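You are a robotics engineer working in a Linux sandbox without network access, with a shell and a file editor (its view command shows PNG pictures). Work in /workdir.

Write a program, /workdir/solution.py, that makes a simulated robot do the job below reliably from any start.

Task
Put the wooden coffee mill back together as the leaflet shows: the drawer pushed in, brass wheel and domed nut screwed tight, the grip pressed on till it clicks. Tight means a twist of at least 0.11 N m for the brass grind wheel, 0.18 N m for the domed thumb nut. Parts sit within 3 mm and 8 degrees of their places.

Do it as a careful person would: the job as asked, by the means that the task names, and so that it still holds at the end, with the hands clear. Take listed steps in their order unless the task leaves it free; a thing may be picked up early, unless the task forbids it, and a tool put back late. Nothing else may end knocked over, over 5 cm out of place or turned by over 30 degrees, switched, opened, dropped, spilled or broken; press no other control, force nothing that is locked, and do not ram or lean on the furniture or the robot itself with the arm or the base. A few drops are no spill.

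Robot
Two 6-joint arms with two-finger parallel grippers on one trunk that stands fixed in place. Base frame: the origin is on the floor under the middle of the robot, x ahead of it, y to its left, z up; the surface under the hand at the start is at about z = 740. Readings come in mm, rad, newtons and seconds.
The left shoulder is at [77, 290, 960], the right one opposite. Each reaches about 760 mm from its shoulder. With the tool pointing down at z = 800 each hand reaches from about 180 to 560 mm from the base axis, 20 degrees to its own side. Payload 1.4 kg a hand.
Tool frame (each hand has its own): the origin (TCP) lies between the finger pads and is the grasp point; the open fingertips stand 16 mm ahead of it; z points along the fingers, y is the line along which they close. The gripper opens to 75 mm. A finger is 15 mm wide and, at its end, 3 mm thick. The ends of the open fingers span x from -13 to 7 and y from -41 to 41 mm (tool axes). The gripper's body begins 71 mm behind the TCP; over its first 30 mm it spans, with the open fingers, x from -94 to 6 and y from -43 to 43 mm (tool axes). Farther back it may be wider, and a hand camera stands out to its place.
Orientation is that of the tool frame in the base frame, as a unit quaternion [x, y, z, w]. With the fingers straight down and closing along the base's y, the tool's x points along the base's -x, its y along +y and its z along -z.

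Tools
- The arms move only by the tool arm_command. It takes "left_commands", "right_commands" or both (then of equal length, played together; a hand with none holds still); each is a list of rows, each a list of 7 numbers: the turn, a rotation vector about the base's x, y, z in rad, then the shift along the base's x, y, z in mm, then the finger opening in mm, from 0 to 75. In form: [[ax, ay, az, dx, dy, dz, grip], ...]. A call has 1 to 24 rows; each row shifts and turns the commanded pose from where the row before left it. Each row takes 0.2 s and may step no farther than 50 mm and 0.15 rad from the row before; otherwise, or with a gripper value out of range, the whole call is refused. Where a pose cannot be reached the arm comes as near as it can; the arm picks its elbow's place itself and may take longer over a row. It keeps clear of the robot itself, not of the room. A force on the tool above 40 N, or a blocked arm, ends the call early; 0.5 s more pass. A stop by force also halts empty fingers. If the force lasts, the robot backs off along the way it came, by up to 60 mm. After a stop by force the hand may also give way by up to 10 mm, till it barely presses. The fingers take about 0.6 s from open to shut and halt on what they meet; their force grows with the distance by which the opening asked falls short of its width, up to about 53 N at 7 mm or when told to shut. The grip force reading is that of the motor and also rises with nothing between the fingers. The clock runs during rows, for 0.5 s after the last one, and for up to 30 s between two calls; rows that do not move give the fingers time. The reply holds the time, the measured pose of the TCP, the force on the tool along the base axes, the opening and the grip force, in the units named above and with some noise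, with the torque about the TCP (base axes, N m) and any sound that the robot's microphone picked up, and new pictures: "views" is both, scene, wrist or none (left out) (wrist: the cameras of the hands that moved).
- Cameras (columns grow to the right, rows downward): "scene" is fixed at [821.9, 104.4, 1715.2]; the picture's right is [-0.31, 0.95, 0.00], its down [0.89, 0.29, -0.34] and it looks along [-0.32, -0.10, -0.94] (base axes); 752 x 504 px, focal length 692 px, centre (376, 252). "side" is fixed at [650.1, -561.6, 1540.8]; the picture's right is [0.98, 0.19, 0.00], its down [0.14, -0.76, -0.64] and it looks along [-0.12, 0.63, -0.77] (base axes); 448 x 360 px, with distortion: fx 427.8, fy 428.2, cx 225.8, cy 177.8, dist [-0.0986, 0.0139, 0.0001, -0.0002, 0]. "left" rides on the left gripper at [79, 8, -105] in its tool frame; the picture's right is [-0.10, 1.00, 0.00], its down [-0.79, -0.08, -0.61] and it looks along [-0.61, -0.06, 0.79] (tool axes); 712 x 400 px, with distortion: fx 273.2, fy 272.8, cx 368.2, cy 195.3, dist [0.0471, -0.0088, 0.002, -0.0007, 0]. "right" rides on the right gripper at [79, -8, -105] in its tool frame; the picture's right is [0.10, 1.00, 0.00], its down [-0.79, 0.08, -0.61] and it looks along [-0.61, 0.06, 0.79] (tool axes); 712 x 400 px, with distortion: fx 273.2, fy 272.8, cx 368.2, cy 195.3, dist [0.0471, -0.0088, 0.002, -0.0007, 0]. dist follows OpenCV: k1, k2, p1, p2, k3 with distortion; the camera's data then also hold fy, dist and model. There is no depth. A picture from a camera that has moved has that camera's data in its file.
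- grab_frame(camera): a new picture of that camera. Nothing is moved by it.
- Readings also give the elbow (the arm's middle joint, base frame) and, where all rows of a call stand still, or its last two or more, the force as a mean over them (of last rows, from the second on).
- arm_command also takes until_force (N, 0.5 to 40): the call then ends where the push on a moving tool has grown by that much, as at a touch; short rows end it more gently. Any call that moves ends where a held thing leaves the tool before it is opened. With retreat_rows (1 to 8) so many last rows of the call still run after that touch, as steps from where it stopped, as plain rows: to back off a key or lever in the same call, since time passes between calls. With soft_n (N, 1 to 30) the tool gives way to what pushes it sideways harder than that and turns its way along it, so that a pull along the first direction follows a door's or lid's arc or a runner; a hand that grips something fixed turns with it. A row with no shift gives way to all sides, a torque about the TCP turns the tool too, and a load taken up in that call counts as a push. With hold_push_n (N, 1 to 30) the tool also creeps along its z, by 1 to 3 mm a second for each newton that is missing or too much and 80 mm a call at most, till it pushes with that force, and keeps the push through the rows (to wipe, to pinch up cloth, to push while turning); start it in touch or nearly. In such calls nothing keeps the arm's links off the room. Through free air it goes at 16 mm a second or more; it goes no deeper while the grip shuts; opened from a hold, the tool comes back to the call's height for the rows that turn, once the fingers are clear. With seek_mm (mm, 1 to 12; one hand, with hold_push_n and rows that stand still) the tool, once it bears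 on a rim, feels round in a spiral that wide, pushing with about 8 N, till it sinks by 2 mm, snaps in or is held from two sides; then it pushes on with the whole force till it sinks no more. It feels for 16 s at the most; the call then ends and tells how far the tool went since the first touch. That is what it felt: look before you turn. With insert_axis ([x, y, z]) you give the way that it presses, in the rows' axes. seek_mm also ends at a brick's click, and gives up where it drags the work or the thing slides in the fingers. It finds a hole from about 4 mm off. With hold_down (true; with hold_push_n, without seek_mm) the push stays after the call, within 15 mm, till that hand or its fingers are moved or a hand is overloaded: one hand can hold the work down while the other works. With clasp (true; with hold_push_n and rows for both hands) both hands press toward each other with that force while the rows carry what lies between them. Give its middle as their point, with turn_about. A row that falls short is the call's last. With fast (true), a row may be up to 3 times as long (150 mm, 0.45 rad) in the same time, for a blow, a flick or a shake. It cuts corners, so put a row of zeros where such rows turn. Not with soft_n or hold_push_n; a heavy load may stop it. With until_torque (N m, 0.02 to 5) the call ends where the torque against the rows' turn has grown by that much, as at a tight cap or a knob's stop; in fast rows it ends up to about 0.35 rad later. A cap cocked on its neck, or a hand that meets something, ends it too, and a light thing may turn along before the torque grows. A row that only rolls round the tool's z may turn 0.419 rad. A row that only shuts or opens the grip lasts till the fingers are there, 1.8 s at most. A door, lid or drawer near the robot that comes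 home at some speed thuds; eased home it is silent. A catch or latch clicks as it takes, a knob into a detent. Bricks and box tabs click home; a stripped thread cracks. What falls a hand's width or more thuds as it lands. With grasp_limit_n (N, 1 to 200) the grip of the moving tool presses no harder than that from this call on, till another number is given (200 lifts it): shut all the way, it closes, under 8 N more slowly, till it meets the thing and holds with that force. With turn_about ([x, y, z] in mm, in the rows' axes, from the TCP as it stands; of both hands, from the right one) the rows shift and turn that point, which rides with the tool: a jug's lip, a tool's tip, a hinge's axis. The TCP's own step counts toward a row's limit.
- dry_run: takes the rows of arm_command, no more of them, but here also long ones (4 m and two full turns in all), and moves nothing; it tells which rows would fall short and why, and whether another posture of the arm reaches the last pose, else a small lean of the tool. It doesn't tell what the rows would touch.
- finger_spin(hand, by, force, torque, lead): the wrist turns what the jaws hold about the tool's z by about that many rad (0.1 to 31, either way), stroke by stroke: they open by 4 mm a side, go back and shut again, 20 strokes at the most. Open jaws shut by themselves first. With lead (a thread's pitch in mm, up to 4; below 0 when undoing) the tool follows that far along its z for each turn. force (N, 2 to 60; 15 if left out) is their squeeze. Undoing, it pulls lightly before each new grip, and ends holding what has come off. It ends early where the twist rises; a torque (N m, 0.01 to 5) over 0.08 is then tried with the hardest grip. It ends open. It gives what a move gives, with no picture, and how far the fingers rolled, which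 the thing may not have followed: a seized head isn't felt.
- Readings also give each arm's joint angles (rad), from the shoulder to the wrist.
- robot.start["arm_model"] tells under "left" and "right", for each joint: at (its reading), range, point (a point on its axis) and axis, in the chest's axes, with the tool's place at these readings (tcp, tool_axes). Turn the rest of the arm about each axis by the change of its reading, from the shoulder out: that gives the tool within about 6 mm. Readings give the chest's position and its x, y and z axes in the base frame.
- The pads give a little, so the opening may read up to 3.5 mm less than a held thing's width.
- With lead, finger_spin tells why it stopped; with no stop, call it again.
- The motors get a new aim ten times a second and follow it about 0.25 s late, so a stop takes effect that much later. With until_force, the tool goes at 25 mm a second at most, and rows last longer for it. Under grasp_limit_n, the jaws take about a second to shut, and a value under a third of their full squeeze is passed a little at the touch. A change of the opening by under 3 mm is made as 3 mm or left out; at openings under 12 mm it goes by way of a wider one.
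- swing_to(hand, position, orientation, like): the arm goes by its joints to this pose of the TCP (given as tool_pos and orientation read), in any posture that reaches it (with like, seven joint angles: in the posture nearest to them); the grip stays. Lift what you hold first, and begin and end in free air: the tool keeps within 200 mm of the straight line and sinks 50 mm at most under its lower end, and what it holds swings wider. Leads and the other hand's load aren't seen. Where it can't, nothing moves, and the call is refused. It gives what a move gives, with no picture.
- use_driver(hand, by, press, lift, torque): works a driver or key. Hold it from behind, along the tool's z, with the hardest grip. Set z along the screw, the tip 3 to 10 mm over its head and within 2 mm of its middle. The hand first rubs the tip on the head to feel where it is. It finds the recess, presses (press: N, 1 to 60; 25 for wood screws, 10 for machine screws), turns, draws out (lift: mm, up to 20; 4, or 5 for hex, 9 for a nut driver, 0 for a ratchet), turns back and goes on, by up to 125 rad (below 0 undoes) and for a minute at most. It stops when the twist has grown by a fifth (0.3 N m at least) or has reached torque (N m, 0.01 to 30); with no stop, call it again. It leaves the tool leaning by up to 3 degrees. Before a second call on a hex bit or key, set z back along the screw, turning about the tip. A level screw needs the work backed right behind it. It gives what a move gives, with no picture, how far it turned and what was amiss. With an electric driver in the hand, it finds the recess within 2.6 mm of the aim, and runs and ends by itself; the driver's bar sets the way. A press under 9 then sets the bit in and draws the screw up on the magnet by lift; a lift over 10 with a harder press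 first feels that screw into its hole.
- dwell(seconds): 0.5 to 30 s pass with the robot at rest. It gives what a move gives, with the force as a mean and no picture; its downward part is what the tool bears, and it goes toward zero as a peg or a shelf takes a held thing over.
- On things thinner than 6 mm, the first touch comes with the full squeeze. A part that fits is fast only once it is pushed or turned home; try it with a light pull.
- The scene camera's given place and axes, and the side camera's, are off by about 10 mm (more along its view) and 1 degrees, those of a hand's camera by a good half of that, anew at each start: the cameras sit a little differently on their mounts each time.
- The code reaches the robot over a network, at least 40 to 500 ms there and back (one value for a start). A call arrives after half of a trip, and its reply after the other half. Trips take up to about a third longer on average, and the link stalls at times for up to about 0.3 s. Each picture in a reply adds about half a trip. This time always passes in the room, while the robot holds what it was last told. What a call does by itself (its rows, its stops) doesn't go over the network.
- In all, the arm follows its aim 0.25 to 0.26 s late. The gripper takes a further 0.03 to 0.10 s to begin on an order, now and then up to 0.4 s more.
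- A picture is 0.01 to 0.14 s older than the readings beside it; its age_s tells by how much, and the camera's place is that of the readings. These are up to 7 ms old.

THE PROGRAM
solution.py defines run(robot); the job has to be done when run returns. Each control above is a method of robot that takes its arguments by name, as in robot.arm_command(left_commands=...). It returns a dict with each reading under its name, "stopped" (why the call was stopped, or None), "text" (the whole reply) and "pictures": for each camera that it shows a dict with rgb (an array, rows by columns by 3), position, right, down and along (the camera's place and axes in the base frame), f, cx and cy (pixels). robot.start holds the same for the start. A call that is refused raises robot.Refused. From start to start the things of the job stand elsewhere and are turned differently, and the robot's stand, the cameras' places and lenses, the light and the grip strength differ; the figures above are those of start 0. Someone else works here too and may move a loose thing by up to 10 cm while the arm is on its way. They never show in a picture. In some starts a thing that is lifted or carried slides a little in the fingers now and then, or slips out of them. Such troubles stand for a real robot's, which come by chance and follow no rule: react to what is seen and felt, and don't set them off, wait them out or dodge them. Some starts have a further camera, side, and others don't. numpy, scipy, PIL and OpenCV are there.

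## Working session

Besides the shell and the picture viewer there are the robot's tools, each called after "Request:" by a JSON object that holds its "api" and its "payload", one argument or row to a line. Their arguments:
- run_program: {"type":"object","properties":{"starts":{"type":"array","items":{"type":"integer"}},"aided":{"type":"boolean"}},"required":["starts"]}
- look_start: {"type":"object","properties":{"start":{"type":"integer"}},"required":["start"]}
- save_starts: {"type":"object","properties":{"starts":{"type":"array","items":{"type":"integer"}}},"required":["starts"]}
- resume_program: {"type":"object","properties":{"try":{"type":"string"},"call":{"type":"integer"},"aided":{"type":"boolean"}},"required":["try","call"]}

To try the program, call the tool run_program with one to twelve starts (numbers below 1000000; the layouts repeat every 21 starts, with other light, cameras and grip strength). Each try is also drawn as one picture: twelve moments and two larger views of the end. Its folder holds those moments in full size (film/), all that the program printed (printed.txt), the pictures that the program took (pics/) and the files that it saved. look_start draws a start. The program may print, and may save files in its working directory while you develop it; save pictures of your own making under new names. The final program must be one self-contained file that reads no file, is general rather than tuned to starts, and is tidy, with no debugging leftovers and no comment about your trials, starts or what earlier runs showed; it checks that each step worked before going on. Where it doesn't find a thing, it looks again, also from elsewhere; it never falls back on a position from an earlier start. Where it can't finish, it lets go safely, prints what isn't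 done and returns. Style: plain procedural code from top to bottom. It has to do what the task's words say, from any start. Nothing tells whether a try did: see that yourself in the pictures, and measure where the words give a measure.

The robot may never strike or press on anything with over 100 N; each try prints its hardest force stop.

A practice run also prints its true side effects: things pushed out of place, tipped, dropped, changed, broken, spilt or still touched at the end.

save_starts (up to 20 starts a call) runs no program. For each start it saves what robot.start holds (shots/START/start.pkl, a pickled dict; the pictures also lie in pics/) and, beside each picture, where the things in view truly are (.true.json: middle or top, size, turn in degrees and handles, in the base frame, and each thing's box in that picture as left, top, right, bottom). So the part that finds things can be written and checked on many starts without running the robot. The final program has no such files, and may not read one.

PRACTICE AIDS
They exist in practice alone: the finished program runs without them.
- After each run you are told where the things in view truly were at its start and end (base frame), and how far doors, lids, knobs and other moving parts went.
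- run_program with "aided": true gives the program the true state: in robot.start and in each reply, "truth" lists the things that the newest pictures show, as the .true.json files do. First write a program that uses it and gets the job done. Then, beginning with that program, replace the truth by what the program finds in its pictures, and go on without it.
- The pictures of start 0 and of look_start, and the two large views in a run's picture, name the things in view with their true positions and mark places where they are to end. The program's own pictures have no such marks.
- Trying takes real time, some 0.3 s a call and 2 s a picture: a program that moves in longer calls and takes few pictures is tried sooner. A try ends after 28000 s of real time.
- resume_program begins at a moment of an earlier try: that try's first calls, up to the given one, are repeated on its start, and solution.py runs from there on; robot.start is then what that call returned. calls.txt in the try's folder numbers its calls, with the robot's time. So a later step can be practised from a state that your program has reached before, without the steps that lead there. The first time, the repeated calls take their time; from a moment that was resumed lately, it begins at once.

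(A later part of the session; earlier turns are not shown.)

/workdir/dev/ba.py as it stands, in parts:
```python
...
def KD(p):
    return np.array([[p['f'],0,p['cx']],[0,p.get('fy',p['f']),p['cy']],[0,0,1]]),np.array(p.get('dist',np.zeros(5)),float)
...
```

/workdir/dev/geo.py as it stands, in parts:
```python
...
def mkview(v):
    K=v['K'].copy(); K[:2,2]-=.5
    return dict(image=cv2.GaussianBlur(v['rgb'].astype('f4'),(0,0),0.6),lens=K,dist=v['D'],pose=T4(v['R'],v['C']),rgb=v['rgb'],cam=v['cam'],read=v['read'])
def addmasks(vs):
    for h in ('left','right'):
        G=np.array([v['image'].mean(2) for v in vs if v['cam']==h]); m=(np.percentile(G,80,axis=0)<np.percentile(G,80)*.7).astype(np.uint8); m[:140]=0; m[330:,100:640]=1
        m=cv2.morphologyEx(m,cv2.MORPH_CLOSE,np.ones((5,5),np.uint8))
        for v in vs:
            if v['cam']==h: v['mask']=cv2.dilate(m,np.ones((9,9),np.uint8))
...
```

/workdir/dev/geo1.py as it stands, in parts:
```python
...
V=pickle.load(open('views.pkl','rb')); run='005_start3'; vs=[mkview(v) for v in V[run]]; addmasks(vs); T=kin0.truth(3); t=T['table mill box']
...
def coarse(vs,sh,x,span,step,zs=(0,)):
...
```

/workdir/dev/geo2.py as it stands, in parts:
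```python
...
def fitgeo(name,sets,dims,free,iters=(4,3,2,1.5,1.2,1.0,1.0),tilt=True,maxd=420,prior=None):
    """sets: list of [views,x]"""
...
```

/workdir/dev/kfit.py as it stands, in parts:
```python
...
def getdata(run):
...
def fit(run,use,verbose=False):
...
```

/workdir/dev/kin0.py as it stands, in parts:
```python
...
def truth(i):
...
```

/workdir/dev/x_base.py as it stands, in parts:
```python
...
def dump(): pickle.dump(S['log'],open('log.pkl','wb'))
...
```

```bash
cd /workdir/dev; cat p_mesh.py; cat geo.py; cat geo1.py; cat geo2.py; cat geo3.py; cat kin0.py; cat tile.py crops.py zoom.py
```

```text
def lathe(profile, sides=36, at=(0, 0, 0), lying=False):
    """A turned solid from (radius, height) pairs, running from the foot outward and up."""
    angle = np.arange(sides) * 2 * np.pi / sides
    corners = np.array([[r * np.cos(a), r * np.sin(a), z] for r, z in profile for a in angle])
    if lying:
        corners = corners @ np.array([[1, 0, 0], [0, 0, 1], [0, -1, 0]])
    faces = [[i * sides + k, i * sides + (k + 1) % sides, (i + 1) * sides + (k + 1) % sides, (i + 1) * sides + k]
             for i in range(len(profile) - 1) for k in range(sides)]
    return corners + at, np.array(faces)


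def slab(profile, middle=(0, 0)):
    """A rectangular solid from (half width, half depth, height) triples, running as for lathe."""
    corners = np.array([[middle[0] + i * x, middle[1] + j * y, z]
                        for x, y, z in profile for i, j in ((1, 1), (-1, 1), (-1, -1), (1, -1))], float)
    faces = [[i * 4 + k, i * 4 + (k + 1) % 4, i * 4 + 4 + (k + 1) % 4, i * 4 + 4 + k]
             for i in range(len(profile) - 1) for k in range(4)]
    return corners, np.array(faces)


def block(x, y, low, high, middle=(0, 0)):
    return slab([(0, 0, low), (x, y, low), (x, y, high), (0, 0, high)], middle)


def model(*solids, spacing=1.5, counts=None):
    """Triangles of some solids, and points along their edges with the normals of the two faces."""
    triangles, rows = [], []
    for corners, faces in solids:
        quad = corners[faces]
        normal = np.cross(quad[:, 2] - quad[:, 0], quad[:, 3] - quad[:, 1])
        normal /= np.linalg.norm(normal, axis=1, keepdims=True) + 1e-12
        triangles += [quad[:, [0, 1, 2]], quad[:, [0, 2, 3]]]
        owner = {(f[k], f[(k + 1) % 4]): i for i, f in enumerate(faces.tolist()) for k in range(4)}
        rows += [[corners[a], corners[b], normal[i], normal[owner[b, a]]]
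                 for (a, b), i in owner.items() if a < b and (b, a) in owner]
    rows = np.array(rows)
    bend = (rows[:, 2] * rows[:, 3]).sum(1)
    length = np.linalg.norm(rows[:, 1] - rows[:, 0], axis=1)
    count = np.where((bend < 0.9999) & (length > 0.2), np.ceil(length / spacing), 0).astype(int) if counts is None else counts
    share = np.concatenate([(np.arange(n) + 0.5) / max(n, 1) for n in count])[:, None]
    rows, bend, length = (np.repeat(a, count, axis=0) for a in (rows, bend, length))
    triangles = np.concatenate(triangles)
    area = np.linalg.norm(np.cross(triangles[:, 1] - triangles[:, 0], triangles[:, 2] - triangles[:, 0]), axis=1)
    return {"points": rows[:, 0] + share * (rows[:, 1] - rows[:, 0]), "along": (rows[:, 1] - rows[:, 0]) / length[:, None],
            "normals": rows[:, 2:], "sharp": bend < 0.75, "triangles": triangles[area > 1e-6], "counts": count}


def to_pixels(view, points):
    """Pixel places of points given in the camera's axes."""
    depth = np.maximum(points[..., 2], 1.0)
    x, y = np.clip(points[..., 0] / depth, -2, 2), np.clip(points[..., 1] / depth, -1.3, 1.3)
    k1, k2, p1, p2, k3 = view["dist"]
    r = x * x + y * y
    gain = 1 + r * (k1 + r * (k2 + r * k3))
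    lens = view["lens"]
    return np.stack([lens[0, 0] * (x * gain + 2 * p1 * x * y + p2 * (r + 2 * x * x)) + lens[0, 2],
                     lens[1, 1] * (y * gain + p1 * (r + 2 * y * y) + 2 * p2 * x * y) + lens[1, 2]], -1)


def hidden(points, triangles, slack=0.7):
    """Which points lie behind a triangle; all in the camera's axes."""
    if not len(points) or not len(triangles):
        return np.zeros(len(points), bool)
    a, b, c = triangles[:, 0], triangles[:, 1], triangles[:, 2]
    volume = (a * np.cross(b, c)).sum(1)
    a, b, c, volume = (v[volume < -1e-3] for v in (a, b, c, volume))
    u, v, w = ((np.cross(p, q) / volume[:, None]) @ points.T for p, q in ((b, c), (c, a), (a, b)))
    return ((u >= 0) & (v >= 0) & (w >= 0) & (u + v + w > 1 + slack / np.linalg.norm(points, axis=1))).any(0)


def outline(view, shape, place, screens=(), cell=3.0):
    """Indices of the edge points of a model that the camera sees; place takes it to the camera's axes."""
    turn, shift = place[:3, :3], place[:3, 3]
    eye = -turn.T @ shift
    facing = np.einsum("nkj,nj->nk", shape["normals"], eye - shape["points"]) > 0
    rim = facing[:, 0] != facing[:, 1]
    index = np.concatenate([np.where(rim)[0], np.where(shape["sharp"] & facing.all(1))[0]])
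    points = shape["points"][index] @ turn.T + shift
    pixels = to_pixels(view, points)
    height, width = view["image"].shape[:2]
    keep = np.where((points[:, 2] > 25) & (pixels > 3).all(1) & (pixels < [width - 4, height - 4]).all(1))[0]
    keep = keep[np.unique((pixels[keep] // cell) @ [1, 4096], return_index=True)[1]]
    keep = keep[~hidden(points[keep], shape["triangles"] @ turn.T + shift)]
    for triangles in screens:
        keep = keep[~hidden(points[keep], triangles)]
    return index[keep]


def edge_frame(view, points, along):
    """Pixel places and unit normals, in the picture, of edge points given in the camera's axes."""
    pixels = to_pixels(view, points)
    run = to_pixels(view, points + 0.1 * along) - pixels
    run /= np.linalg.norm(run, axis=-1, keepdims=True) + 1e-9
    return pixels, np.stack([-run[..., 1], run[..., 0]], -1)


def sample(image, pixels):
    flat = pixels.reshape(len(pixels), -1, 2).astype(np.float32)
    values = cv2.remap(image, flat, None, cv2.INTER_LINEAR, borderMode=cv2.BORDER_REPLICATE)
    return values.reshape(pixels.shape[:-1] + (-1,))


def find_edges(view, pixels, normals, reach):
    """Distance along each normal to the likeliest edge in the picture, and how clear that edge is (0 to 1)."""
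    steps = np.arange(-np.ceil(reach) - 1.5, np.ceil(reach) + 1.6, 0.5)
    runs = np.stack([normals[:, 1], -normals[:, 0]], -1)
    grid = (pixels[:, None, None] + steps[:, None, None] * normals[:, None, None]
            + np.array([-1.2, 0, 1.2])[:, None] * runs[:, None, None])
    profile = sample(view["image"], grid).mean(2)
    slope = np.linalg.norm(profile[:, 2:] - profile[:, :-2], axis=-1)
    clear = slope[:, 1:-1] ** 2 / (slope[:, 1:-1] ** 2 + 9.0 ** 2)
    peak = (slope[:, 1:-1] >= slope[:, 2:]) & (slope[:, 1:-1] > slope[:, :-2])
    merit = peak * clear * slope[:, 1:-1] ** 0.25 * np.exp(-(steps[2:-2] / reach) ** 2)
    best, row = merit.argmax(1), np.arange(len(pixels))
    before, at, after = slope[row, best], slope[row, best + 1], slope[row, best + 2]
    offset = steps[best + 2] + 0.25 * np.clip((after - before) / (2 * at - before - after + 1e-6), -1, 1)
    return offset, clear[row, best] * peak[row, best]
import numpy as np,cv2,pickle,sys,kin0,json,os
from scipy.spatial.transform import Rotation as Rot
from tile import *
exec(open('p_mesh.py').read())
np.set_printoptions(precision=2,suppress=True,linewidth=170)
DEF={
'table mill box':(dict(b=64,bh=10,w=52,wh=76,t=58,th=82,ro=29,ri=25,rh=87,s=5,sh=152,u=3),lambda p,**k:model(
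  slab([(0,0,0),(p.b-.6,p.b-.6,0),(p.b,p.b,1.6),(p.b,p.b,p.bh-1.6),(p.b-.6,p.b-.6,p.bh-.5),(p.b-2,p.b-2,p.bh),(0,0,p.bh)]),block(p.w,p.w,p.bh,p.wh),
  slab([(0,0,p.wh),(p.t-2,p.t-2,p.wh),(p.t-.6,p.t-.6,p.wh+.6),(p.t,p.t,p.wh+2),(p.t,p.t,p.th-2),(p.t-.6,p.t-.6,p.th-.6),(p.t-2,p.t-2,p.th),(0,0,p.th)]),
  lathe([(p.ri,p.th),(p.ro,p.th),(p.ro,p.rh),(p.ri,p.rh),(p.ri,p.th)]),
  lathe([(0,p.th),(p.s,p.th),(p.s,p.sh-1),(p.s-1,p.sh),(p.u,p.sh),(p.u,189),(p.u-1,190),(0,190)],24),**k)),
'cone burr':(dict(r=15,h0=2,r1=10.5,h1=16,r2=9,h=26,ri=5.3),lambda p,**k:model(lathe([(p.ri,0),(p.r,0),(p.r,p.h0),(p.r1,p.h1),(p.r2,p.h1),(p.r2,p.h),(p.ri,p.h),(p.ri,0)]),**k)),
'ring burr':(dict(r=22,h=20,ri=16.5,c=1.5),lambda p,**k:model(lathe([(p.ri,0),(p.r,0),(p.r,p.h-p.c),(p.r-p.c,p.h),(p.ri,p.h),(p.ri,0)]),**k)),
'white sleeve':(dict(r=8,h=22,ri=5.3),lambda p,**k:model(lathe([(p.ri,0),(p.r,0),(p.r,p.h),(p.ri,p.h),(p.ri,0)]),**k)),
'green hopper':(dict(r0=25,h0=17,r=42,h1=35,h=49,ri=39,hub=10,bore=5.3,bw=5,hh=49),lambda p,**k:model(lathe([(p.r0-3,0),(p.r0,0),(p.r0,p.h0),(p.r,p.h1),(p.r,p.h),(p.ri,p.h),(p.ri,p.h1+1),(p.r0-3,p.h0+1),(p.r0-3,0)],48),
   lathe([(p.bore,p.hh-8),(p.hub,p.hh-8),(p.hub,p.hh),(p.bore,p.hh),(p.bore,p.hh-8)],24),block(15,p.bw,p.hh-6,p.hh,(24,0)),block(15,p.bw,p.hh-6,p.hh,(-24,0)),**k)),
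'brass grind wheel':(dict(r=16,h=12,ri=5.2),lambda p,**k:model(lathe([(p.ri,0),(p.r,0),(p.r,p.h),(p.ri,p.h),(p.ri,0)]),**k)),
'red lock ring':(dict(r=12,h=8,ri=3.4),lambda p,**k:model(lathe([(p.ri,0),(p.r,0),(p.r,p.h),(p.ri,p.h),(p.ri,0)]),**k)),
'domed thumb nut':(dict(r=13,h=13,r1=11.5,r2=10,z2=17.5,r3=6,z3=20.5,top=21.5),lambda p,**k:model(lathe([(0,0),(p.r,0),(p.r,p.h),(p.r1,p.h),(p.r2,p.z2),(p.r3,p.z3),(0,p.top)]),**k)),
'wooden crank grip':(dict(r=10,h=17,r1=13,z1=21,r2=14.5,z2=27,r3=12.5,z3=33,r4=7,z4=36.3,top=37),lambda p,**k:model(lathe([(0,0),(p.r,0),(p.r,p.h),(p.r1,p.z1),(p.r2,p.z2),(p.r3,p.z3),(p.r4,p.z4),(0,p.top)]),**k)),
'black crank':(dict(r=11,h=12,ri=3.4,L=77,r2=10,h2=7,w=7,z=6,pr=3,ph=22),lambda p,**k:model(lathe([(p.ri,0),(p.r,0),(p.r,p.h),(p.ri,p.h),(p.ri,0)],at=(-38,0,0)),block(p.L/2-8,p.w,0,p.z,(p.L/2-38,0)),
   lathe([(0,0),(p.r2,0),(p.r2,p.h2),(p.pr,p.h2),(p.pr,p.ph-1.5),(p.pr-1,p.ph),(0,p.ph)],at=(p.L-38,0,0)),**k)),
'grounds tray':(dict(w=25,h=32,back=53,f=-25,ft=8,pw=28,ph=38,t=3,sr=4,kr=9,ks=8,kl=12,kz=19),lambda p,**k:model(
   slab([(0,0,0),(p.w,(p.back-p.f)/2,0),(p.w,(p.back-p.f)/2,p.h),(p.w-p.t,(p.back-p.f)/2-p.t,p.h),(p.w-p.t,(p.back-p.f)/2-p.t,3),(0,0,3)],(0,(p.back+p.f)/2)),block(p.pw,p.ft/2,0,p.ph,(0,p.f-p.ft/2)),
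   lathe([(0,0),(p.sr,0),(p.sr,p.ks),(p.kr,p.ks),(p.kr,p.ks+p.kl),(0,p.ks+p.kl)],24,(0,p.f-p.ft,p.kz),True),**k)),
}
from types import SimpleNamespace as NS
def T4(R,t): T=np.eye(4); T[:3,:3]=R; T[:3,3]=t; return T
def mkview(v):
    K=v['K'].copy(); K[:2,2]-=.5
    return dict(image=cv2.GaussianBlur(v['rgb'].astype('f4'),(0,0),0.6),lens=K,dist=v['D'],pose=T4(v['R'],v['C']),rgb=v['rgb'],cam=v['cam'],read=v['read'])
def addmasks(vs):
    for h in ('left','right'):
        G=np.array([v['image'].mean(2) for v in vs if v['cam']==h]); m=(np.percentile(G,80,axis=0)<np.percentile(G,80)*.7).astype(np.uint8); m[:140]=0; m[330:,100:640]=1
        m=cv2.morphologyEx(m,cv2.MORPH_CLOSE,np.ones((5,5),np.uint8))
        for v in vs:
            if v['cam']==h: v['mask']=cv2.dilate(m,np.ones((9,9),np.uint8))
def unmasked(v,px): return v['mask'][np.clip(px[:,1].astype(int),0,399),np.clip(px[:,0].astype(int),0,711)]==0
def ap(T,P): return P@T[:3,:3].T+T[:3,3]
def pose(x): return T4(Rot.from_rotvec([x[4],x[5],0]).as_matrix()@Rot.from_rotvec([0,0,x[3]]).as_matrix(),x[:3])
def draw(v,items,c=None,half=None,n=350):
    im=gam(v['rgb'][...,::-1].copy(),.8); Ci=np.linalg.inv(v['pose']); P=[]
    for sh,T in items:
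        pl=Ci@T; idx=outline(v,sh,pl,cell=2); P.append(to_pixels(v,ap(pl,sh['points'][idx])))
    P=np.vstack(P)
    if c is None: s=2; M=np.array([[s,0,.5],[0,s,.5]]); size=(im.shape[1]*2,im.shape[0]*2)
    else:
        z=ap(Ci,np.array(c)[None]); u=to_pixels(v,z)[0]; s=n/(2*half*v['lens'][0,0]/z[0,2]); M=np.array([[-s,0,n/2+s*u[0]],[0,-s,n/2+s*u[1]]]); size=(n,n)
    im=cv2.warpAffine(im,M,size,flags=cv2.INTER_CUBIC)
    for p in P@M[:,:2].T+M[:,2]: cv2.circle(im,(int(round(p[0]*8)),int(round(p[1]*8))),6,(255,0,255),-1,cv2.LINE_AA,3)
    return im
from geo import *
V=pickle.load(open('views.pkl','rb')); run='005_start3'; vs=[mkview(v) for v in V[run]]; addmasks(vs); T=kin0.truth(3); t=T['table mill box']
d,f=DEF['table mill box']; sh=f(NS(**d))
def coarse(vs,sh,x,span,step,zs=(0,)):
    best=None; g=np.arange(-span,span+.1,step); G=np.array([[a,b,c] for a in g for b in g for c in zs]); sc=np.zeros(len(G))
    for v in vs:
        Ci=np.linalg.inv(v['pose']); pl=Ci@pose(x); idx=outline(v,sh,pl,cell=5)
        if len(idx)<5: continue
        if 'grad' not in v:
            b=cv2.GaussianBlur(v['image'],(0,0),.8); v['grad']=np.dstack([cv2.Sobel(b,-1,1,0)/8,cv2.Sobel(b,-1,0,1)/8])*(v['mask']==0)[...,None]
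        P=ap(pl,sh['points'][idx]); px,n=edge_frame(v,P,sh['along'][idx]@pl[:3,:3].T)
        U=np.round(to_pixels(v,P[None]+(G@Ci[:3,:3].T)[:,None])).astype(int); gr=v['grad'][np.clip(U[...,1],0,399),np.clip(U[...,0],0,711)]
        a=((gr[...,:3]*n[:,:1]+gr[...,3:]*n[:,1:])**2).sum(-1); sc+=(a/((gr**2).sum(-1)+16)).sum(1)
    x=x.copy(); x[:3]+=G[sc.argmax()]; return x
if __name__=='__main__':
    x=np.r_[t['centre'][:2],740,np.radians(t['yaw']),0,0]
    x=coarse(vs[::3],sh,x,24,2,(-8,-4,0,4,8)); print(x)
    tile([draw(vs[i],[(sh,pose(x))],x[:3]+[0,0,90],120,470) for i in (3,10,20,30,45,50)],3,'/workdir/v/a.png')
from geo1 import *
def fitgeo(name,sets,dims,free,iters=(4,3,2,1.5,1.2,1.0,1.0),tilt=True,maxd=420,prior=None):
    """sets: list of [views,x]"""
    f=DEF[name][1]; d0=dict(dims)
    for reach in iters:
        sh=f(NS(**dims)); dP=[(f(NS(**{**dims,k:dims[k]+.01}),counts=sh['counts'])['points']-sh['points'])/.01 for k in free]
        n=len(free)+6*len(sets); H=np.zeros((n,n)); g=np.zeros(n); E=[]
        for si,(vs,x) in enumerate(sets):
            for v in vs:
                if np.linalg.norm(v['pose'][:3,3]-x[:3])>maxd: continue
                Ci=np.linalg.inv(v['pose']); pl=Ci@pose(x); scr=[ap(Ci@T,s['triangles']) for s,T,nm in v.get('scr',[]) if nm!=name]
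                idx=outline(v,sh,pl,scr); 
                if len(idx)<5: continue
                X=sh['points'][idx]; P=ap(pl,X); px,nn=edge_frame(v,P,sh['along'][idx]@pl[:3,:3].T); off,w=find_edges(v,px,nn,reach); w=w*unmasked(v,px)
                w=w/(1+(off/(reach*.4))**2); E+=list(np.abs(off[w>.2]))
                J=np.zeros((len(idx),n))
                for k in range(len(free)): J[:,k]=((to_pixels(v,ap(pl,X+.01*dP[k][idx]))-px)*nn).sum(1)/.01
                for k in range(6): J[:,len(free)+6*si+k]=((to_pixels(v,ap(Ci@pose(x+1e-4*np.eye(6)[k]),X))-px)*nn).sum(1)/1e-4
                H+=J.T@(J*w[:,None]); g+=J.T@(w*off)
        pr=np.r_[[1.0]*len(free),np.tile([.01,.01,1e6 if prior else .01,100,*([100,100] if tilt else [1e9,1e9])],len(sets))]
        g[:len(free)]+=np.array([d0[k]-dims[k] for k in free])
        dx=np.linalg.solve(H+np.diag(pr),g)
        for k,nm in enumerate(free): dims[nm]+=dx[k]
        for si,s in enumerate(sets): s[1]=s[1]+dx[len(free)+6*si:][:6]
    print(name,'n',len(E),'med %.2f'%np.median(E),{k:round(float(v),2) for k,v in dims.items()})
    return dims
if __name__=='__main__':
    VS={r:[mkview(v) for v in V[r]] for r in V}
    for r in VS: addmasks(VS[r])
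    TR={r:kin0.truth(int(r.split('start')[1])) for r in V}; X={r:{} for r in V}; name='table mill box'
    sh=DEF[name][1](NS(**DEF[name][0]))
    for r in V:
        t=TR[r][name]; x=coarse(VS[r][::3],sh,np.r_[t['centre'][:2],740,np.radians(t['yaw']),0,0],30,2,(-12,-8,-4,0,4,8,12))
        s=[[VS[r],x]]; dims=dict(DEF[name][0]); fitgeo(name,s,dims,[],(8,6,5,4,3)); fitgeo(name,s,dims,list(dims)); X[r][name]=s[0][1]; print(r,s[0][1][:3],np.degrees(s[0][1][3:]),t['centre'],t['yaw'])
    pickle.dump(X,open('X.pkl','wb'))
from geo2 import *
VS={r:[mkview(v) for v in V[r]] for r in V}
for r in VS: addmasks(VS[r])
TR={r:kin0.truth(int(r.split('start')[1])) for r in V}; X=pickle.load(open('X.pkl','rb')); M='table mill box'
msh=DEF[M][1](NS(**DEF[M][0]))
def tp(t): return np.r_[t['centre'][:2],740,np.radians(t['yaw']),0,0]
for r in V:
    G=pose(tp(TR[r][M]))@np.linalg.inv(pose(X[r][M]))
    for v in VS[r]: v['pose']=G@v['pose']; v['scr']=[(msh,pose(tp(TR[r][M])),M)]
    X[r][M]=tp(TR[r][M])
DIM={}
for name in DEF:
    if name==M: continue
    dims=dict(DEF[name][0]); sh=DEF[name][1](NS(**dims))
    S=[[VS[r],coarse([v for v in VS[r] if np.linalg.norm(v['pose'][:3,3]-tp(TR[r][name])[:3])<450],sh,tp(TR[r][name]),4,1)] for r in V]
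    fitgeo(name,S,dims,[],(3,2,2),tilt=False,prior=True); DIM[name]=fitgeo(name,S,dims,list(dims),(2.5,2,1.5,1.2,1.2,1,1),tilt=False,prior=True)
    for r,s in zip(V,S): X[r][name]=s[1]
for r in V:
    names=[n for n in DEF if 'crank' not in n or 'grip' in n]; A=np.array([X[r][n][:2] for n in names]); B=np.array([TR[r][n]['centre'][:2] for n in names])
    a=(A-A.mean(0))@[1,1j]; b=(B-B.mean(0))@[1,1j]; k=(b*a.conj()).sum()/(abs(a)**2).sum(); print(r,'scale',abs(k),'rot',np.degrees(np.angle(k)),'res',np.abs(b-k*a))
    Rz=Rot.from_rotvec([0,0,np.angle(k)]).as_matrix(); f=lambda p:abs(k)*Rz@(p-np.r_[A.mean(0),740])+np.r_[B.mean(0),740]
    for v,v0 in zip(VS[r],V[r]): v0['C']=f(v['pose'][:3,3]); v0['R']=Rz@v['pose'][:3,:3]
    for n in X[r]: X[r][n][:3]=f(X[r][n][:3]); X[r][n][3]+=np.angle(k)
pickle.dump(V,open('views2.pkl','wb')); pickle.dump((X,DIM),open('X2.pkl','wb'))
import numpy as np, pickle, json
from scipy.spatial.transform import Rotation as Rot
def load(i): return pickle.load(open(f'/workdir/shots/{i}/start.pkl','rb'))
def truth(i):
    T={}
    for c in ['scene','left','right','side']:
        try:
            for t in json.load(open(f'/workdir/shots/{i}/pics/000_{c}.true.json'))['things']:
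                n=t['name']
                if n=='leaflet' and t['centre'][1]<-400: n='leaflet2'
                T[n]=t
        except FileNotFoundError: pass
    return T
def fk(m,q):
    R=np.eye(3); t=np.zeros(3); pts=[];axs=[]
    for a,p,w,x in zip(m['at'],m['point'],m['axis'],q):
        p=np.array(p);w=np.array(w)
        pts.append(R@p+t); axs.append(R@w)
        if np.linalg.norm(w)<.5: continue
        r=Rot.from_rotvec(w/np.linalg.norm(w)*(x-a)).as_matrix()
        t=t+R@(p-r@p); R=R@r
    return R@np.array(m['tcp'])+t, R@np.array(m['tool_axes']).T, np.array(pts), np.array(axs)
if __name__=='__main__':
    np.set_printoptions(precision=2,suppress=True,linewidth=150)
    for i in (0,1,5):
        s=load(i)
        for h in ('left','right'):
            m=s['arm_model'][h]
            p,R,pts,axs=fk(m,[0,0,0,np.pi/2,np.pi/2,np.pi/2,0])
            print(i,h,p,R.ravel()); print(pts.ravel()); print(axs.ravel())
            print(m['range'])
    for i in range(20):
        T=truth(i); s=load(i)
        out=[]
        for n,hand in [('table mill box',-1),('table mill box',1),('grounds tray',-1),('cone burr',-1),('white sleeve',-1),('domed thumb nut',1),('wooden crank grip',1)]:
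            c=T[n]['centre']; out.append('%s %d/%d'%(n.split()[-1],np.hypot(c[0]-60,c[1]-300*hand),np.degrees(np.arctan2(c[1]-300*hand,c[0]-60))))
        print(i,out, {k:(round(v['f'],1),v['rgb'].shape[:2]) for k,v in s['pictures'].items() if k in('left','side')})
import sys,cv2,numpy as np
def tile(ims,cols,out,scale=1.0,labels=None):
    h=max(i.shape[0] for i in ims); w=max(i.shape[1] for i in ims)
    rows=-(-len(ims)//cols); T=np.zeros((rows*h,cols*w,3),np.uint8)
    for k,im in enumerate(ims):
        im=im.copy()
        if labels: cv2.putText(im,str(labels[k]),(4,16),0,0.5,(0,255,255),1)
        T[k//cols*h:k//cols*h+im.shape[0],k%cols*w:k%cols*w+im.shape[1]]=im
    if scale!=1: T=cv2.resize(T,None,fx=scale,fy=scale,interpolation=cv2.INTER_CUBIC if scale>1 else cv2.INTER_AREA)
    cv2.imwrite(out,T)
def gam(im,g=0.6): return (255*(im/255.)**g).astype(np.uint8)
if __name__=='__main__':
    cols=int(sys.argv[1]); sc=float(sys.argv[2]); g=float(sys.argv[3])
    tile([gam(cv2.imread(f),g) for f in sys.argv[4:]],cols,'/workdir/v/a.png',sc,[f.split('/')[-1][:-4] for f in sys.argv[4:]])
import sys,cv2,numpy as np
from tile import *
def cr(f,x,y,half,n=350,flip=True,g=0.75):
    im=cv2.imread(f); s=n/(2*half); sg=-1 if flip else 1
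    M=np.array([[sg*s,0,n/2-sg*s*x],[0,sg*s,n/2-sg*s*y]])
    return gam(cv2.warpAffine(im,M,(n,n),flags=cv2.INTER_CUBIC),g)
import numpy as np,cv2,pickle,sys,kin0
from tile import *
def proj(v,P):
    Z=(P-v['C'])@v['R']; x=Z[...,0]/Z[...,2]; y=Z[...,1]/Z[...,2]; k1,k2,p1,p2,k3=v['D']; r=x*x+y*y; s=1+r*(k1+r*(k2+r*k3))
    K=v['K']; return np.stack([K[0,0]*(x*s+2*p1*x*y+p2*(r+2*x*x))+K[0,2]-.5,K[1,1]*(y*s+p1*(r+2*y*y)+2*p2*x*y)+K[1,2]-.5],-1),Z[...,2]
def crop(v,c,half,n=280):
    d=c-v['C']; d/=np.linalg.norm(d); r=np.cross(d,[0,0,1]); r/=np.linalg.norm(r); dn=np.cross(d,r)
    g=np.linspace(-half,half,n); P=c+g[None,:,None]*r+g[:,None,None]*dn
    uv,z=proj(v,P); return cv2.remap(v['rgb'][...,::-1],uv[...,0].astype('f4'),uv[...,1].astype('f4'),cv2.INTER_CUBIC)
def free(v,c,half):
    uv,z=proj(v,c); m=half*273/z*.7
    return z>30 and m<uv[0]<712-m and m<uv[1] and (uv[1]<175-m*.5 or (300+m<uv[0]<440-m and uv[1]<300) or ((uv[0]<190-m or uv[0]>560+m) and uv[1]<230))
if __name__=='__main__':
    V=pickle.load(open('views.pkl','rb')); ims=[];lab=[]
    for spec in sys.argv[2:]:
        name,half,cnt,dz=(spec.split(':')+['0'])[:4]; half=float(half); L=[]
        for run,vs in V.items():
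            T=kin0.truth(int(run.split('start')[1])); c=np.array([t for k,t in T.items() if name in k and 'clock' not in k][0]['centre'])+[0,0,float(dz)]
            L+=[(np.linalg.norm(v['C']-c),run,i,c) for i,v in enumerate(vs) if free(v,c,half)]
        L.sort(key=lambda x:x[0])
        for d,run,i,c in L[:int(cnt)]:
            v=V[run][i]; ims.append(gam(crop(v,c,half),0.8)); lab.append('%s %d d%d el%d'%(run[-1],i,d,np.degrees(np.arcsin((v['C'][2]-c[2])/d))))
    tile(ims,int(sys.argv[1]),'/workdir/v/a.png',1,lab)
```

View /workdir/start0/pics/000_scene.png

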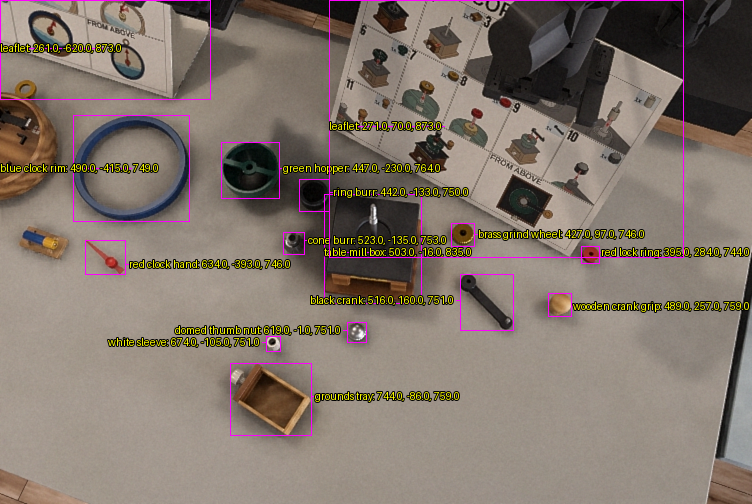

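```bash
cd /workdir; ls runs/004_start3/pics runs/003_start3/pics runs/005_start3 | head -120; cat shots/3/pics/000_scene.true.json | head -c 2500
```

```text
runs/003_start3/pics:
000_left.json
000_left.png
000_right.json
000_right.png
000_scene.json
000_scene.png
000_side.json
000_side.png
008_left.json
008_left.png
009_scene.json
009_scene.png
011_left.json
011_left.png
012_scene.json
012_scene.png
014_left.json
014_left.png
015_scene.json
015_scene.png
017_left.json
017_left.png
018_scene.json
018_scene.png
020_left.json
020_left.png
021_scene.json
021_scene.png
026_right.json
026_right.png
029_right.json
029_right.png
032_right.json
032_right.png
036_right.json
036_right.png
039_right.json
039_right.png
043_right.json
043_right.png
046_right.json
046_right.png
047_left.json
047_left.png

runs/004_start3/pics:
000_left.json
000_left.png
000_right.json
000_right.png
000_scene.json
000_scene.png
000_side.json
000_side.png
006_left.json
006_left.png
008_left.json
008_left.png
010_left.json
010_left.png
013_left.json
013_left.png
015_left.json
015_left.png
017_left.json
017_left.png
020_left.json
020_left.png
022_left.json
022_left.png
027_right.json
027_right.png
029_right.json
029_right.png
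032_right.json
032_right.png
034_right.json
034_right.png
036_right.json
036_right.png
039_right.json
039_right.png
041_right.json
041_right.png

runs/005_start3:
ba.pkl
calls.txt
film
film.png
log.pkl
pics
printed.txt
solution.py
{"time_s": 0.0, "things": [{"name": "table mill box", "centre": [500.0, -14.0, 835.0], "size": [128.0, 128.0, 190.0], "yaw": 84.0, "tilt": 0, "foot_top_z": [740.0, 930.0], "box": [335, 192, 419, 285]}, {"name": "cone burr", "centre": [608.0, -64.0, 753.0], "size": [30.0, 30.0, 26.0], "yaw": 64.0, "tilt": 0, "foot_top_z": [740.0, 766.0], "box": [338, 298, 356, 316]}, {"name": "ring burr", "centre": [473.0, -151.0, 750.0], "size": [44.0, 43.0, 20.0], "yaw": 81.0, "tilt": 0, "foot_top_z": [740.0, 760.0], "box": [285, 215, 311, 242]}, {"name": "white sleeve", "centre": [514.0, -216.0, 751.0], "size": [16.0, 16.0, 22.0], "yaw": 65.0, "tilt": 0, "foot_top_z": [740.0, 762.0], "box": [253, 244, 264, 257]}, {"name": "green hopper", "centre": [440.0, -246.0, 764.0], "size": [84.0, 82.0, 49.0], "yaw": 99.0, "tilt": 0, "foot_top_z": [740.0, 789.0], "box": [215, 178, 266, 228]}, {"name": "red lock ring", "centre": [519.0, 233.0, 744.0], "size": [24.0, 24.0, 8.0], "yaw": 82.0, "tilt": 0, "foot_top_z": [740.0, 748.0], "box": [515, 251, 530, 266]}, {"name": "black crank", "centre": [564.0, 133.0, 751.0], "size": [98.0, 22.0, 22.0], "yaw": 102.0, "tilt": 0, "foot_top_z": [740.0, 762.0], "box": [436, 273, 494, 294]}, {"name": "grounds tray", "centre": [743.0, -79.0, 759.0], "size": [56.0, 106.0, 38.0], "yaw": 8.0, "tilt": 0, "foot_top_z": [740.0, 778.0], "box": [301, 365, 371, 409]}, {"name": "brass grind wheel", "centre": [404.0, 91.0, 746.0], "size": [32.0, 32.0, 12.0], "yaw": 96.0, "tilt": 0, "foot_top_z": [740.0, 752.0], "box": [429, 185, 448, 204]}, {"name":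 "domed thumb nut", "centre": [624.0, 44.0, 751.0], "size": [26.0, 26.0, 22.0], "yaw": 70.0, "tilt": 0, "foot_top_z": [740.0, 761.0], "box": [404, 308, 420, 325]}, {"name": "wooden crank grip", "centre": [502.0, 105.0, 759.0], "size": [29.0, 29.0, 37.0], "yaw": 50.0, "tilt": 0, "foot_top_z": [740.0, 777.0], "box": [440, 235, 458, 254]}, {"name": "leaflet", "centre": [261.0, -620.0, 873.0], "size": [420.0, 193.0, 265.0], "yaw": 90.0, "tilt": 0, "foot_top_z": [740.0, 1005.0], "box": [0, 0, 167, 166]}, {"name": "blue clock rim", "centre": [490.0, -415.0, 749.0], "size": [172.0, 172.0, 18.0], "yaw": 90.0, "tilt": 0, "foot_top_z": [740.0, 758.0], "box": [90, 187, 194, 286]}, {"name": "tide clock case", "centre": [515.0, -620.0, 760.0], "size": [170.0, 200.0, 41.0], "yaw": 90.0, "tilt": 0, "foot_top_z": [740.0, 781.0], "box": [0, 188, 70, 306]}, {"name": "deck board", "centre": [380.0, 730.0, 747.0], "size": [176.0, 56.0,
```

View /workdir/runs/005_start3/film.png

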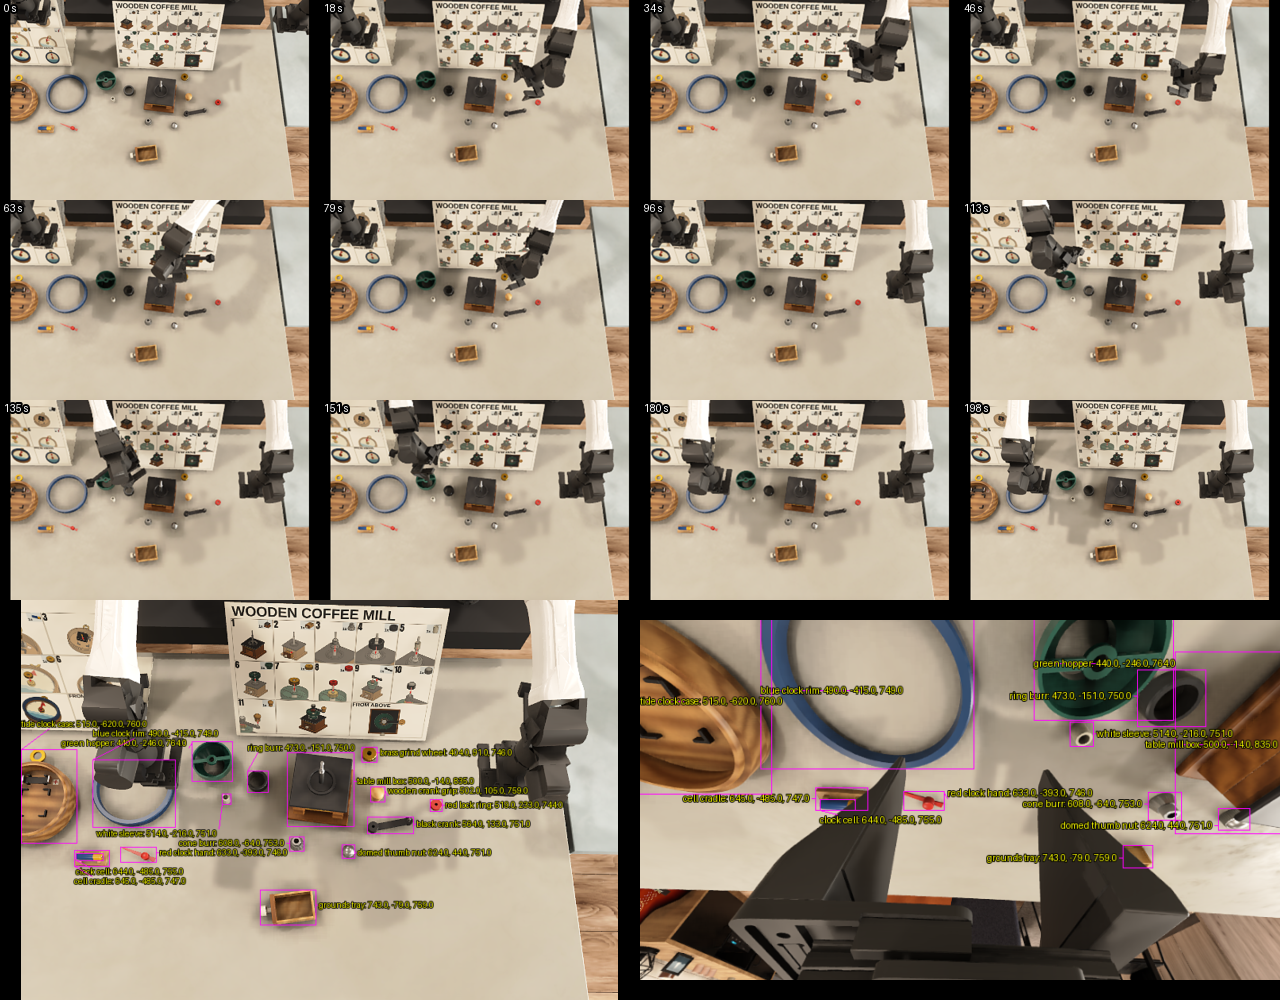

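```bash
cd /workdir/dev; cat > g4.py <<'EOF'
import kfit
from geo2 import *
VS={};TR={};X={}
for run in ['005_start3','006_start7','006_start1','006_start8']:
    x,d,(Cm,Rm),dev=kfit.fit(run,['sag','fr','base'],verbose=True)
    views,Q,Qc,C,R,H,out=kfit.getdata(run)
    Gm=Rot.from_rotvec(x[3:6]).as_matrix(); O=np.array([480,0,900])
    C2=((C-O)*(1+x[6])-x[:3])@Gm+O; R2=Gm.T@R
    vs=[]
    for v,c,r in zip(views,C2,R2):
        K,D=kfit.KD(v['pic']); vs.append(dict(rgb=v['pic']['rgb'],K=K,D=D,C=c,R=r,cam=v['cam'],read=v['read']))
    V[run]=vs
pickle.dump(V,open('views3.pkl','wb'))
M='table mill box'
for r in V:
    VS[r]=[mkview(v) for v in V[r]]; addmasks(VS[r]); TR[r]=kin0.truth(int(r.split('start')[1]))
    t=TR[r][M]; sh=DEF[M][1](NS(**DEF[M][0]))
    x=coarse(VS[r][::3],sh,np.r_[t['centre'][:2],740,np.radians(t['yaw']),0,0],30,2,(-12,-8,-4,0,4,8,12))
    s=[[VS[r],x]]; dims=dict(DEF[M][0]); fitgeo(M,s,dims,[],(8,6,5,4,3),tilt=False); fitgeo(M,s,dims,list(dims),tilt=False)
    print(r,s[0][1][:3],np.degrees(s[0][1][3:]),t['centre'],t['yaw']); X[r]={M:s[0][1].copy()}
    fitgeo(M,s,dims,list(dims),tilt=True);print(r,s[0][1][:3],np.degrees(s[0][1][3:]))
pickle.dump(X,open('X3.pkl','wb'))
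EOF
time python3 g4.py
```

```text
005_start3 ['sag', 'fr', 'base'] cost 1720 rms mm [0.33 0.47 0.24] deg [0.06 0.07 0.05]
   left {'off': [0.79, 0.05, -0.22, 4.75, -0.78, 1.63], 'mt': [-2.218, 1.179, 9.193], 'mr': [0.42, -0.48, 0.11], 'sag': [-0.0, 0.06, 0.02, 0.47, 0.42, 0.08], 'fr': [-0.304, -0.094, -0.08, -0.053, -0.143, -0.124], 'base': [9.01, 1.457, -2.753]}
   right {'off': [0.44, 0.03, 0.05, -1.26, -0.18, 0.16], 'mt': [-5.446, -1.085, 5.071], 'mr': [-0.28, -0.33, 0.05], 'sag': [-0.0, 0.05, -0.0, 0.38, 0.18, 0.3], 'fr': [-0.486, 0.038, 0.034, 0.016, -0.103, -0.087], 'base': [-9.029, -1.513, 2.79]}
006_start7 ['sag', 'fr', 'base'] cost 2356 rms mm [0.32 0.6  0.35] deg [0.15 0.05 0.15]
   left {'off': [1.23, 0.23, -0.21, 3.76, -1.22, -1.98], 'mt': [-0.787, 5.305, -0.984], 'mr': [-0.46, 0.28, -0.31], 'sag': [-0.0, 0.04, 0.06, 0.32, 0.52, -0.62], 'fr': [-0.445, -0.099, -0.103, -0.07, -0.1, -0.18], 'base': [9.785, 1.697, -5.07]}
   right {'off': [0.12, 0.21, 0.11, -2.98, 1.51, -2.98], 'mt': [0.213, 0.364, 7.577], 'mr': [0.09, -0.28, -0.28], 'sag': [-0.0, 0.04, 0.06, 0.36, 0.29, 0.54], 'fr': [-0.455, -0.019, -0.023, -0.014, -0.142, -0.227], 'base': [-9.79, -1.414, 5.048]}
006_start1 ['sag', 'fr', 'base'] cost 2001 rms mm [0.22 0.58 0.16] deg [0.05 0.07 0.08]
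   left {'off': [-0.05, 0.27, 0.01, 0.34, -0.11, -2.12], 'mt': [1.211, -0.605, -1.837], 'mr': [0.01, 0.4, -0.17], 'sag': [-0.0, 0.04, 0.05, 0.28, 0.56, -0.53], 'fr': [-0.301, -0.016, -0.016, -0.013, -0.145, -0.104], 'base': [-3.306, 1.067, -0.362]}
   right {'off': [-0.39, -0.06, 0.86, 1.03, 1.16, -1.84], 'mt': [-1.734, -3.06, 0.642], 'mr': [0.05, 0.14, -0.09], 'sag': [0.0, 0.05, 0.01, 0.3, 0.31, 0.49], 'fr': [-0.462, -0.077, -0.088, -0.113, -0.099, -0.221], 'base': [3.365, -1.185, 0.118]}
006_start8 ['sag', 'fr', 'base'] cost 1967 rms mm [0.4  0.54 0.27] deg [0.06 0.04 0.08]
   left {'off': [1.15, 0.25, -0.15, 0.84, -0.71, -0.3], 'mt': [-15.982, 3.467, 8.645], 'mr': [-0.06, -0.5, -0.14], 'sag': [-0.0, 0.04, 0.04, 0.24, 0.35, -0.15], 'fr': [-0.201, -0.04, -0.015, 0.004, -0.08, -0.061], 'base': [9.637, 2.331, -5.963]}
   right {'off': [0.18, 1.44, -0.52, -6.37, 1.84, -3.01], 'mt': [1.289, 0.818, 3.941], 'mr': [0.07, 0.4, -0.29], 'sag': [0.0, 0.02, 0.03, 0.29, 0.37, -0.1], 'fr': [-0.363, -0.046, -0.039, 0.006, -0.162, -0.087], 'base': [-9.644, -2.391, 5.929]}
table mill box n 22420 med 0.60 {'b': 64.0, 'bh': 10.0, 'w': 52.0, 'wh': 76.0, 't': 58.0, 'th': 82.0, 'ro': 29.0, 'ri': 25.0, 'rh': 87.0, 's': 5.0, 'sh': 152.0, 'u': 3.0}
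table mill box n 15910 med 0.28 {'b': 64.36, 'bh': 10.62, 'w': 51.95, 'wh': 75.0, 't': 57.76, 'th': 81.31, 'ro': 28.07, 'ri': 25.61, 'rh': 86.45, 's': 3.83, 'sh': 151.17, 'u': 3.92}
005_start3 [490.07 -11.26 740.65] [84.16 -0.04  0.13] [500.0, -14.0, 835.0] 84.0
table mill box n 17875 med 0.21 {'b': 63.93, 'bh': 11.04, 'w': 51.92, 'wh': 75.57, 't': 57.88, 'th': 81.85, 'ro': 28.63, 'ri': 28.08, 'rh': 87.43, 's': 4.64, 'sh': 150.87, 'u': 2.58}
005_start3 [489.53 -11.54 740.2 ] [84.13 -0.18  0.84]
table mill box n 22282 med 0.64 {'b': 64.0, 'bh': 10.0, 'w': 52.0, 'wh': 76.0, 't': 58.0, 'th': 82.0, 'ro': 29.0, 'ri': 25.0, 'rh': 87.0, 's': 5.0, 'sh': 152.0, 'u': 3.0}
table mill box n 14342 med 0.33 {'b': 64.03, 'bh': 11.33, 'w': 52.14, 'wh': 75.46, 't': 57.8, 'th': 82.06, 'ro': 28.47, 'ri': 25.55, 'rh': 86.89, 's': 4.21, 'sh': 151.66, 'u': 3.7}
006_start7 [465.04  -0.77 738.7 ] [103.28  -0.03   0.11] [471.0, -4.0, 835.0] 103.0
table mill box n 16661 med 0.24 {'b': 63.76, 'bh': 11.68, 'w': 52.12, 'wh': 75.9, 't': 57.74, 'th': 82.57, 'ro': 28.83, 'ri': 27.49, 'rh': 87.45, 's': 4.64, 'sh': 151.37, 'u': 2.58}
006_start7 [464.39  -1.12 738.26] [103.15  -0.28   0.78]
table mill box n 21189 med 0.69 {'b': 64.0, 'bh': 10.0, 'w': 52.0, 'wh': 76.0, 't': 58.0, 'th': 82.0, 'ro': 29.0, 'ri': 25.0, 'rh': 87.0, 's': 5.0, 'sh': 152.0, 'u': 3.0}
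table mill box n 13702 med 0.29 {'b': 64.29, 'bh': 10.04, 'w': 51.68, 'wh': 74.55, 't': 57.35, 'th': 80.89, 'ro': 27.74, 'ri': 26.5, 'rh': 85.71, 's': 3.88, 'sh': 150.35, 'u': 3.83}
006_start1 [517.04 -16.05 738.22] [87.48 -0.03  0.12] [524.0, -15.0, 835.0] 87.0
table mill box n 16588 med 0.21 {'b': 63.6, 'bh': 10.91, 'w': 51.69, 'wh': 75.25, 't': 57.52, 'th': 81.69, 'ro': 28.51, 'ri': 27.84, 'rh': 86.78, 's': 4.61, 'sh': 150.22, 'u': 2.57}
006_start1 [516.25 -16.27 737.57] [87.44 -0.16  0.98]
table mill box n 20782 med 0.71 {'b': 64.0, 'bh': 10.0, 'w': 52.0, 'wh': 76.0, 't': 58.0, 'th': 82.0, 'ro': 29.0, 'ri': 25.0, 'rh': 87.0, 's': 5.0, 'sh': 152.0, 'u': 3.0}
table mill box n 12300 med 0.34 {'b': 64.32, 'bh': 11.03, 'w': 52.06, 'wh': 75.59, 't': 57.99, 'th': 81.73, 'ro': 27.95, 'ri': 25.9, 'rh': 86.36, 's': 3.85, 'sh': 151.41, 'u': 4.04}
006_start8 [510.94 -11.14 732.64] [101.14  -0.03   0.13] [500.0, -17.0, 835.0] 100.0
table mill box n 15658 med 0.25 {'b': 63.8, 'bh': 11.71, 'w': 52.09, 'wh': 76.03, 't': 57.88, 'th': 82.46, 'ro': 28.66, 'ri': 27.91, 'rh': 87.52, 's': 4.57, 'sh': 151.3, 'u': 2.62}
006_start8 [510.11 -11.48 732.05] [101.09  -0.24   1.01]
real	0m57.683s
user	1m23.184s
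sys	0m4.785s
```

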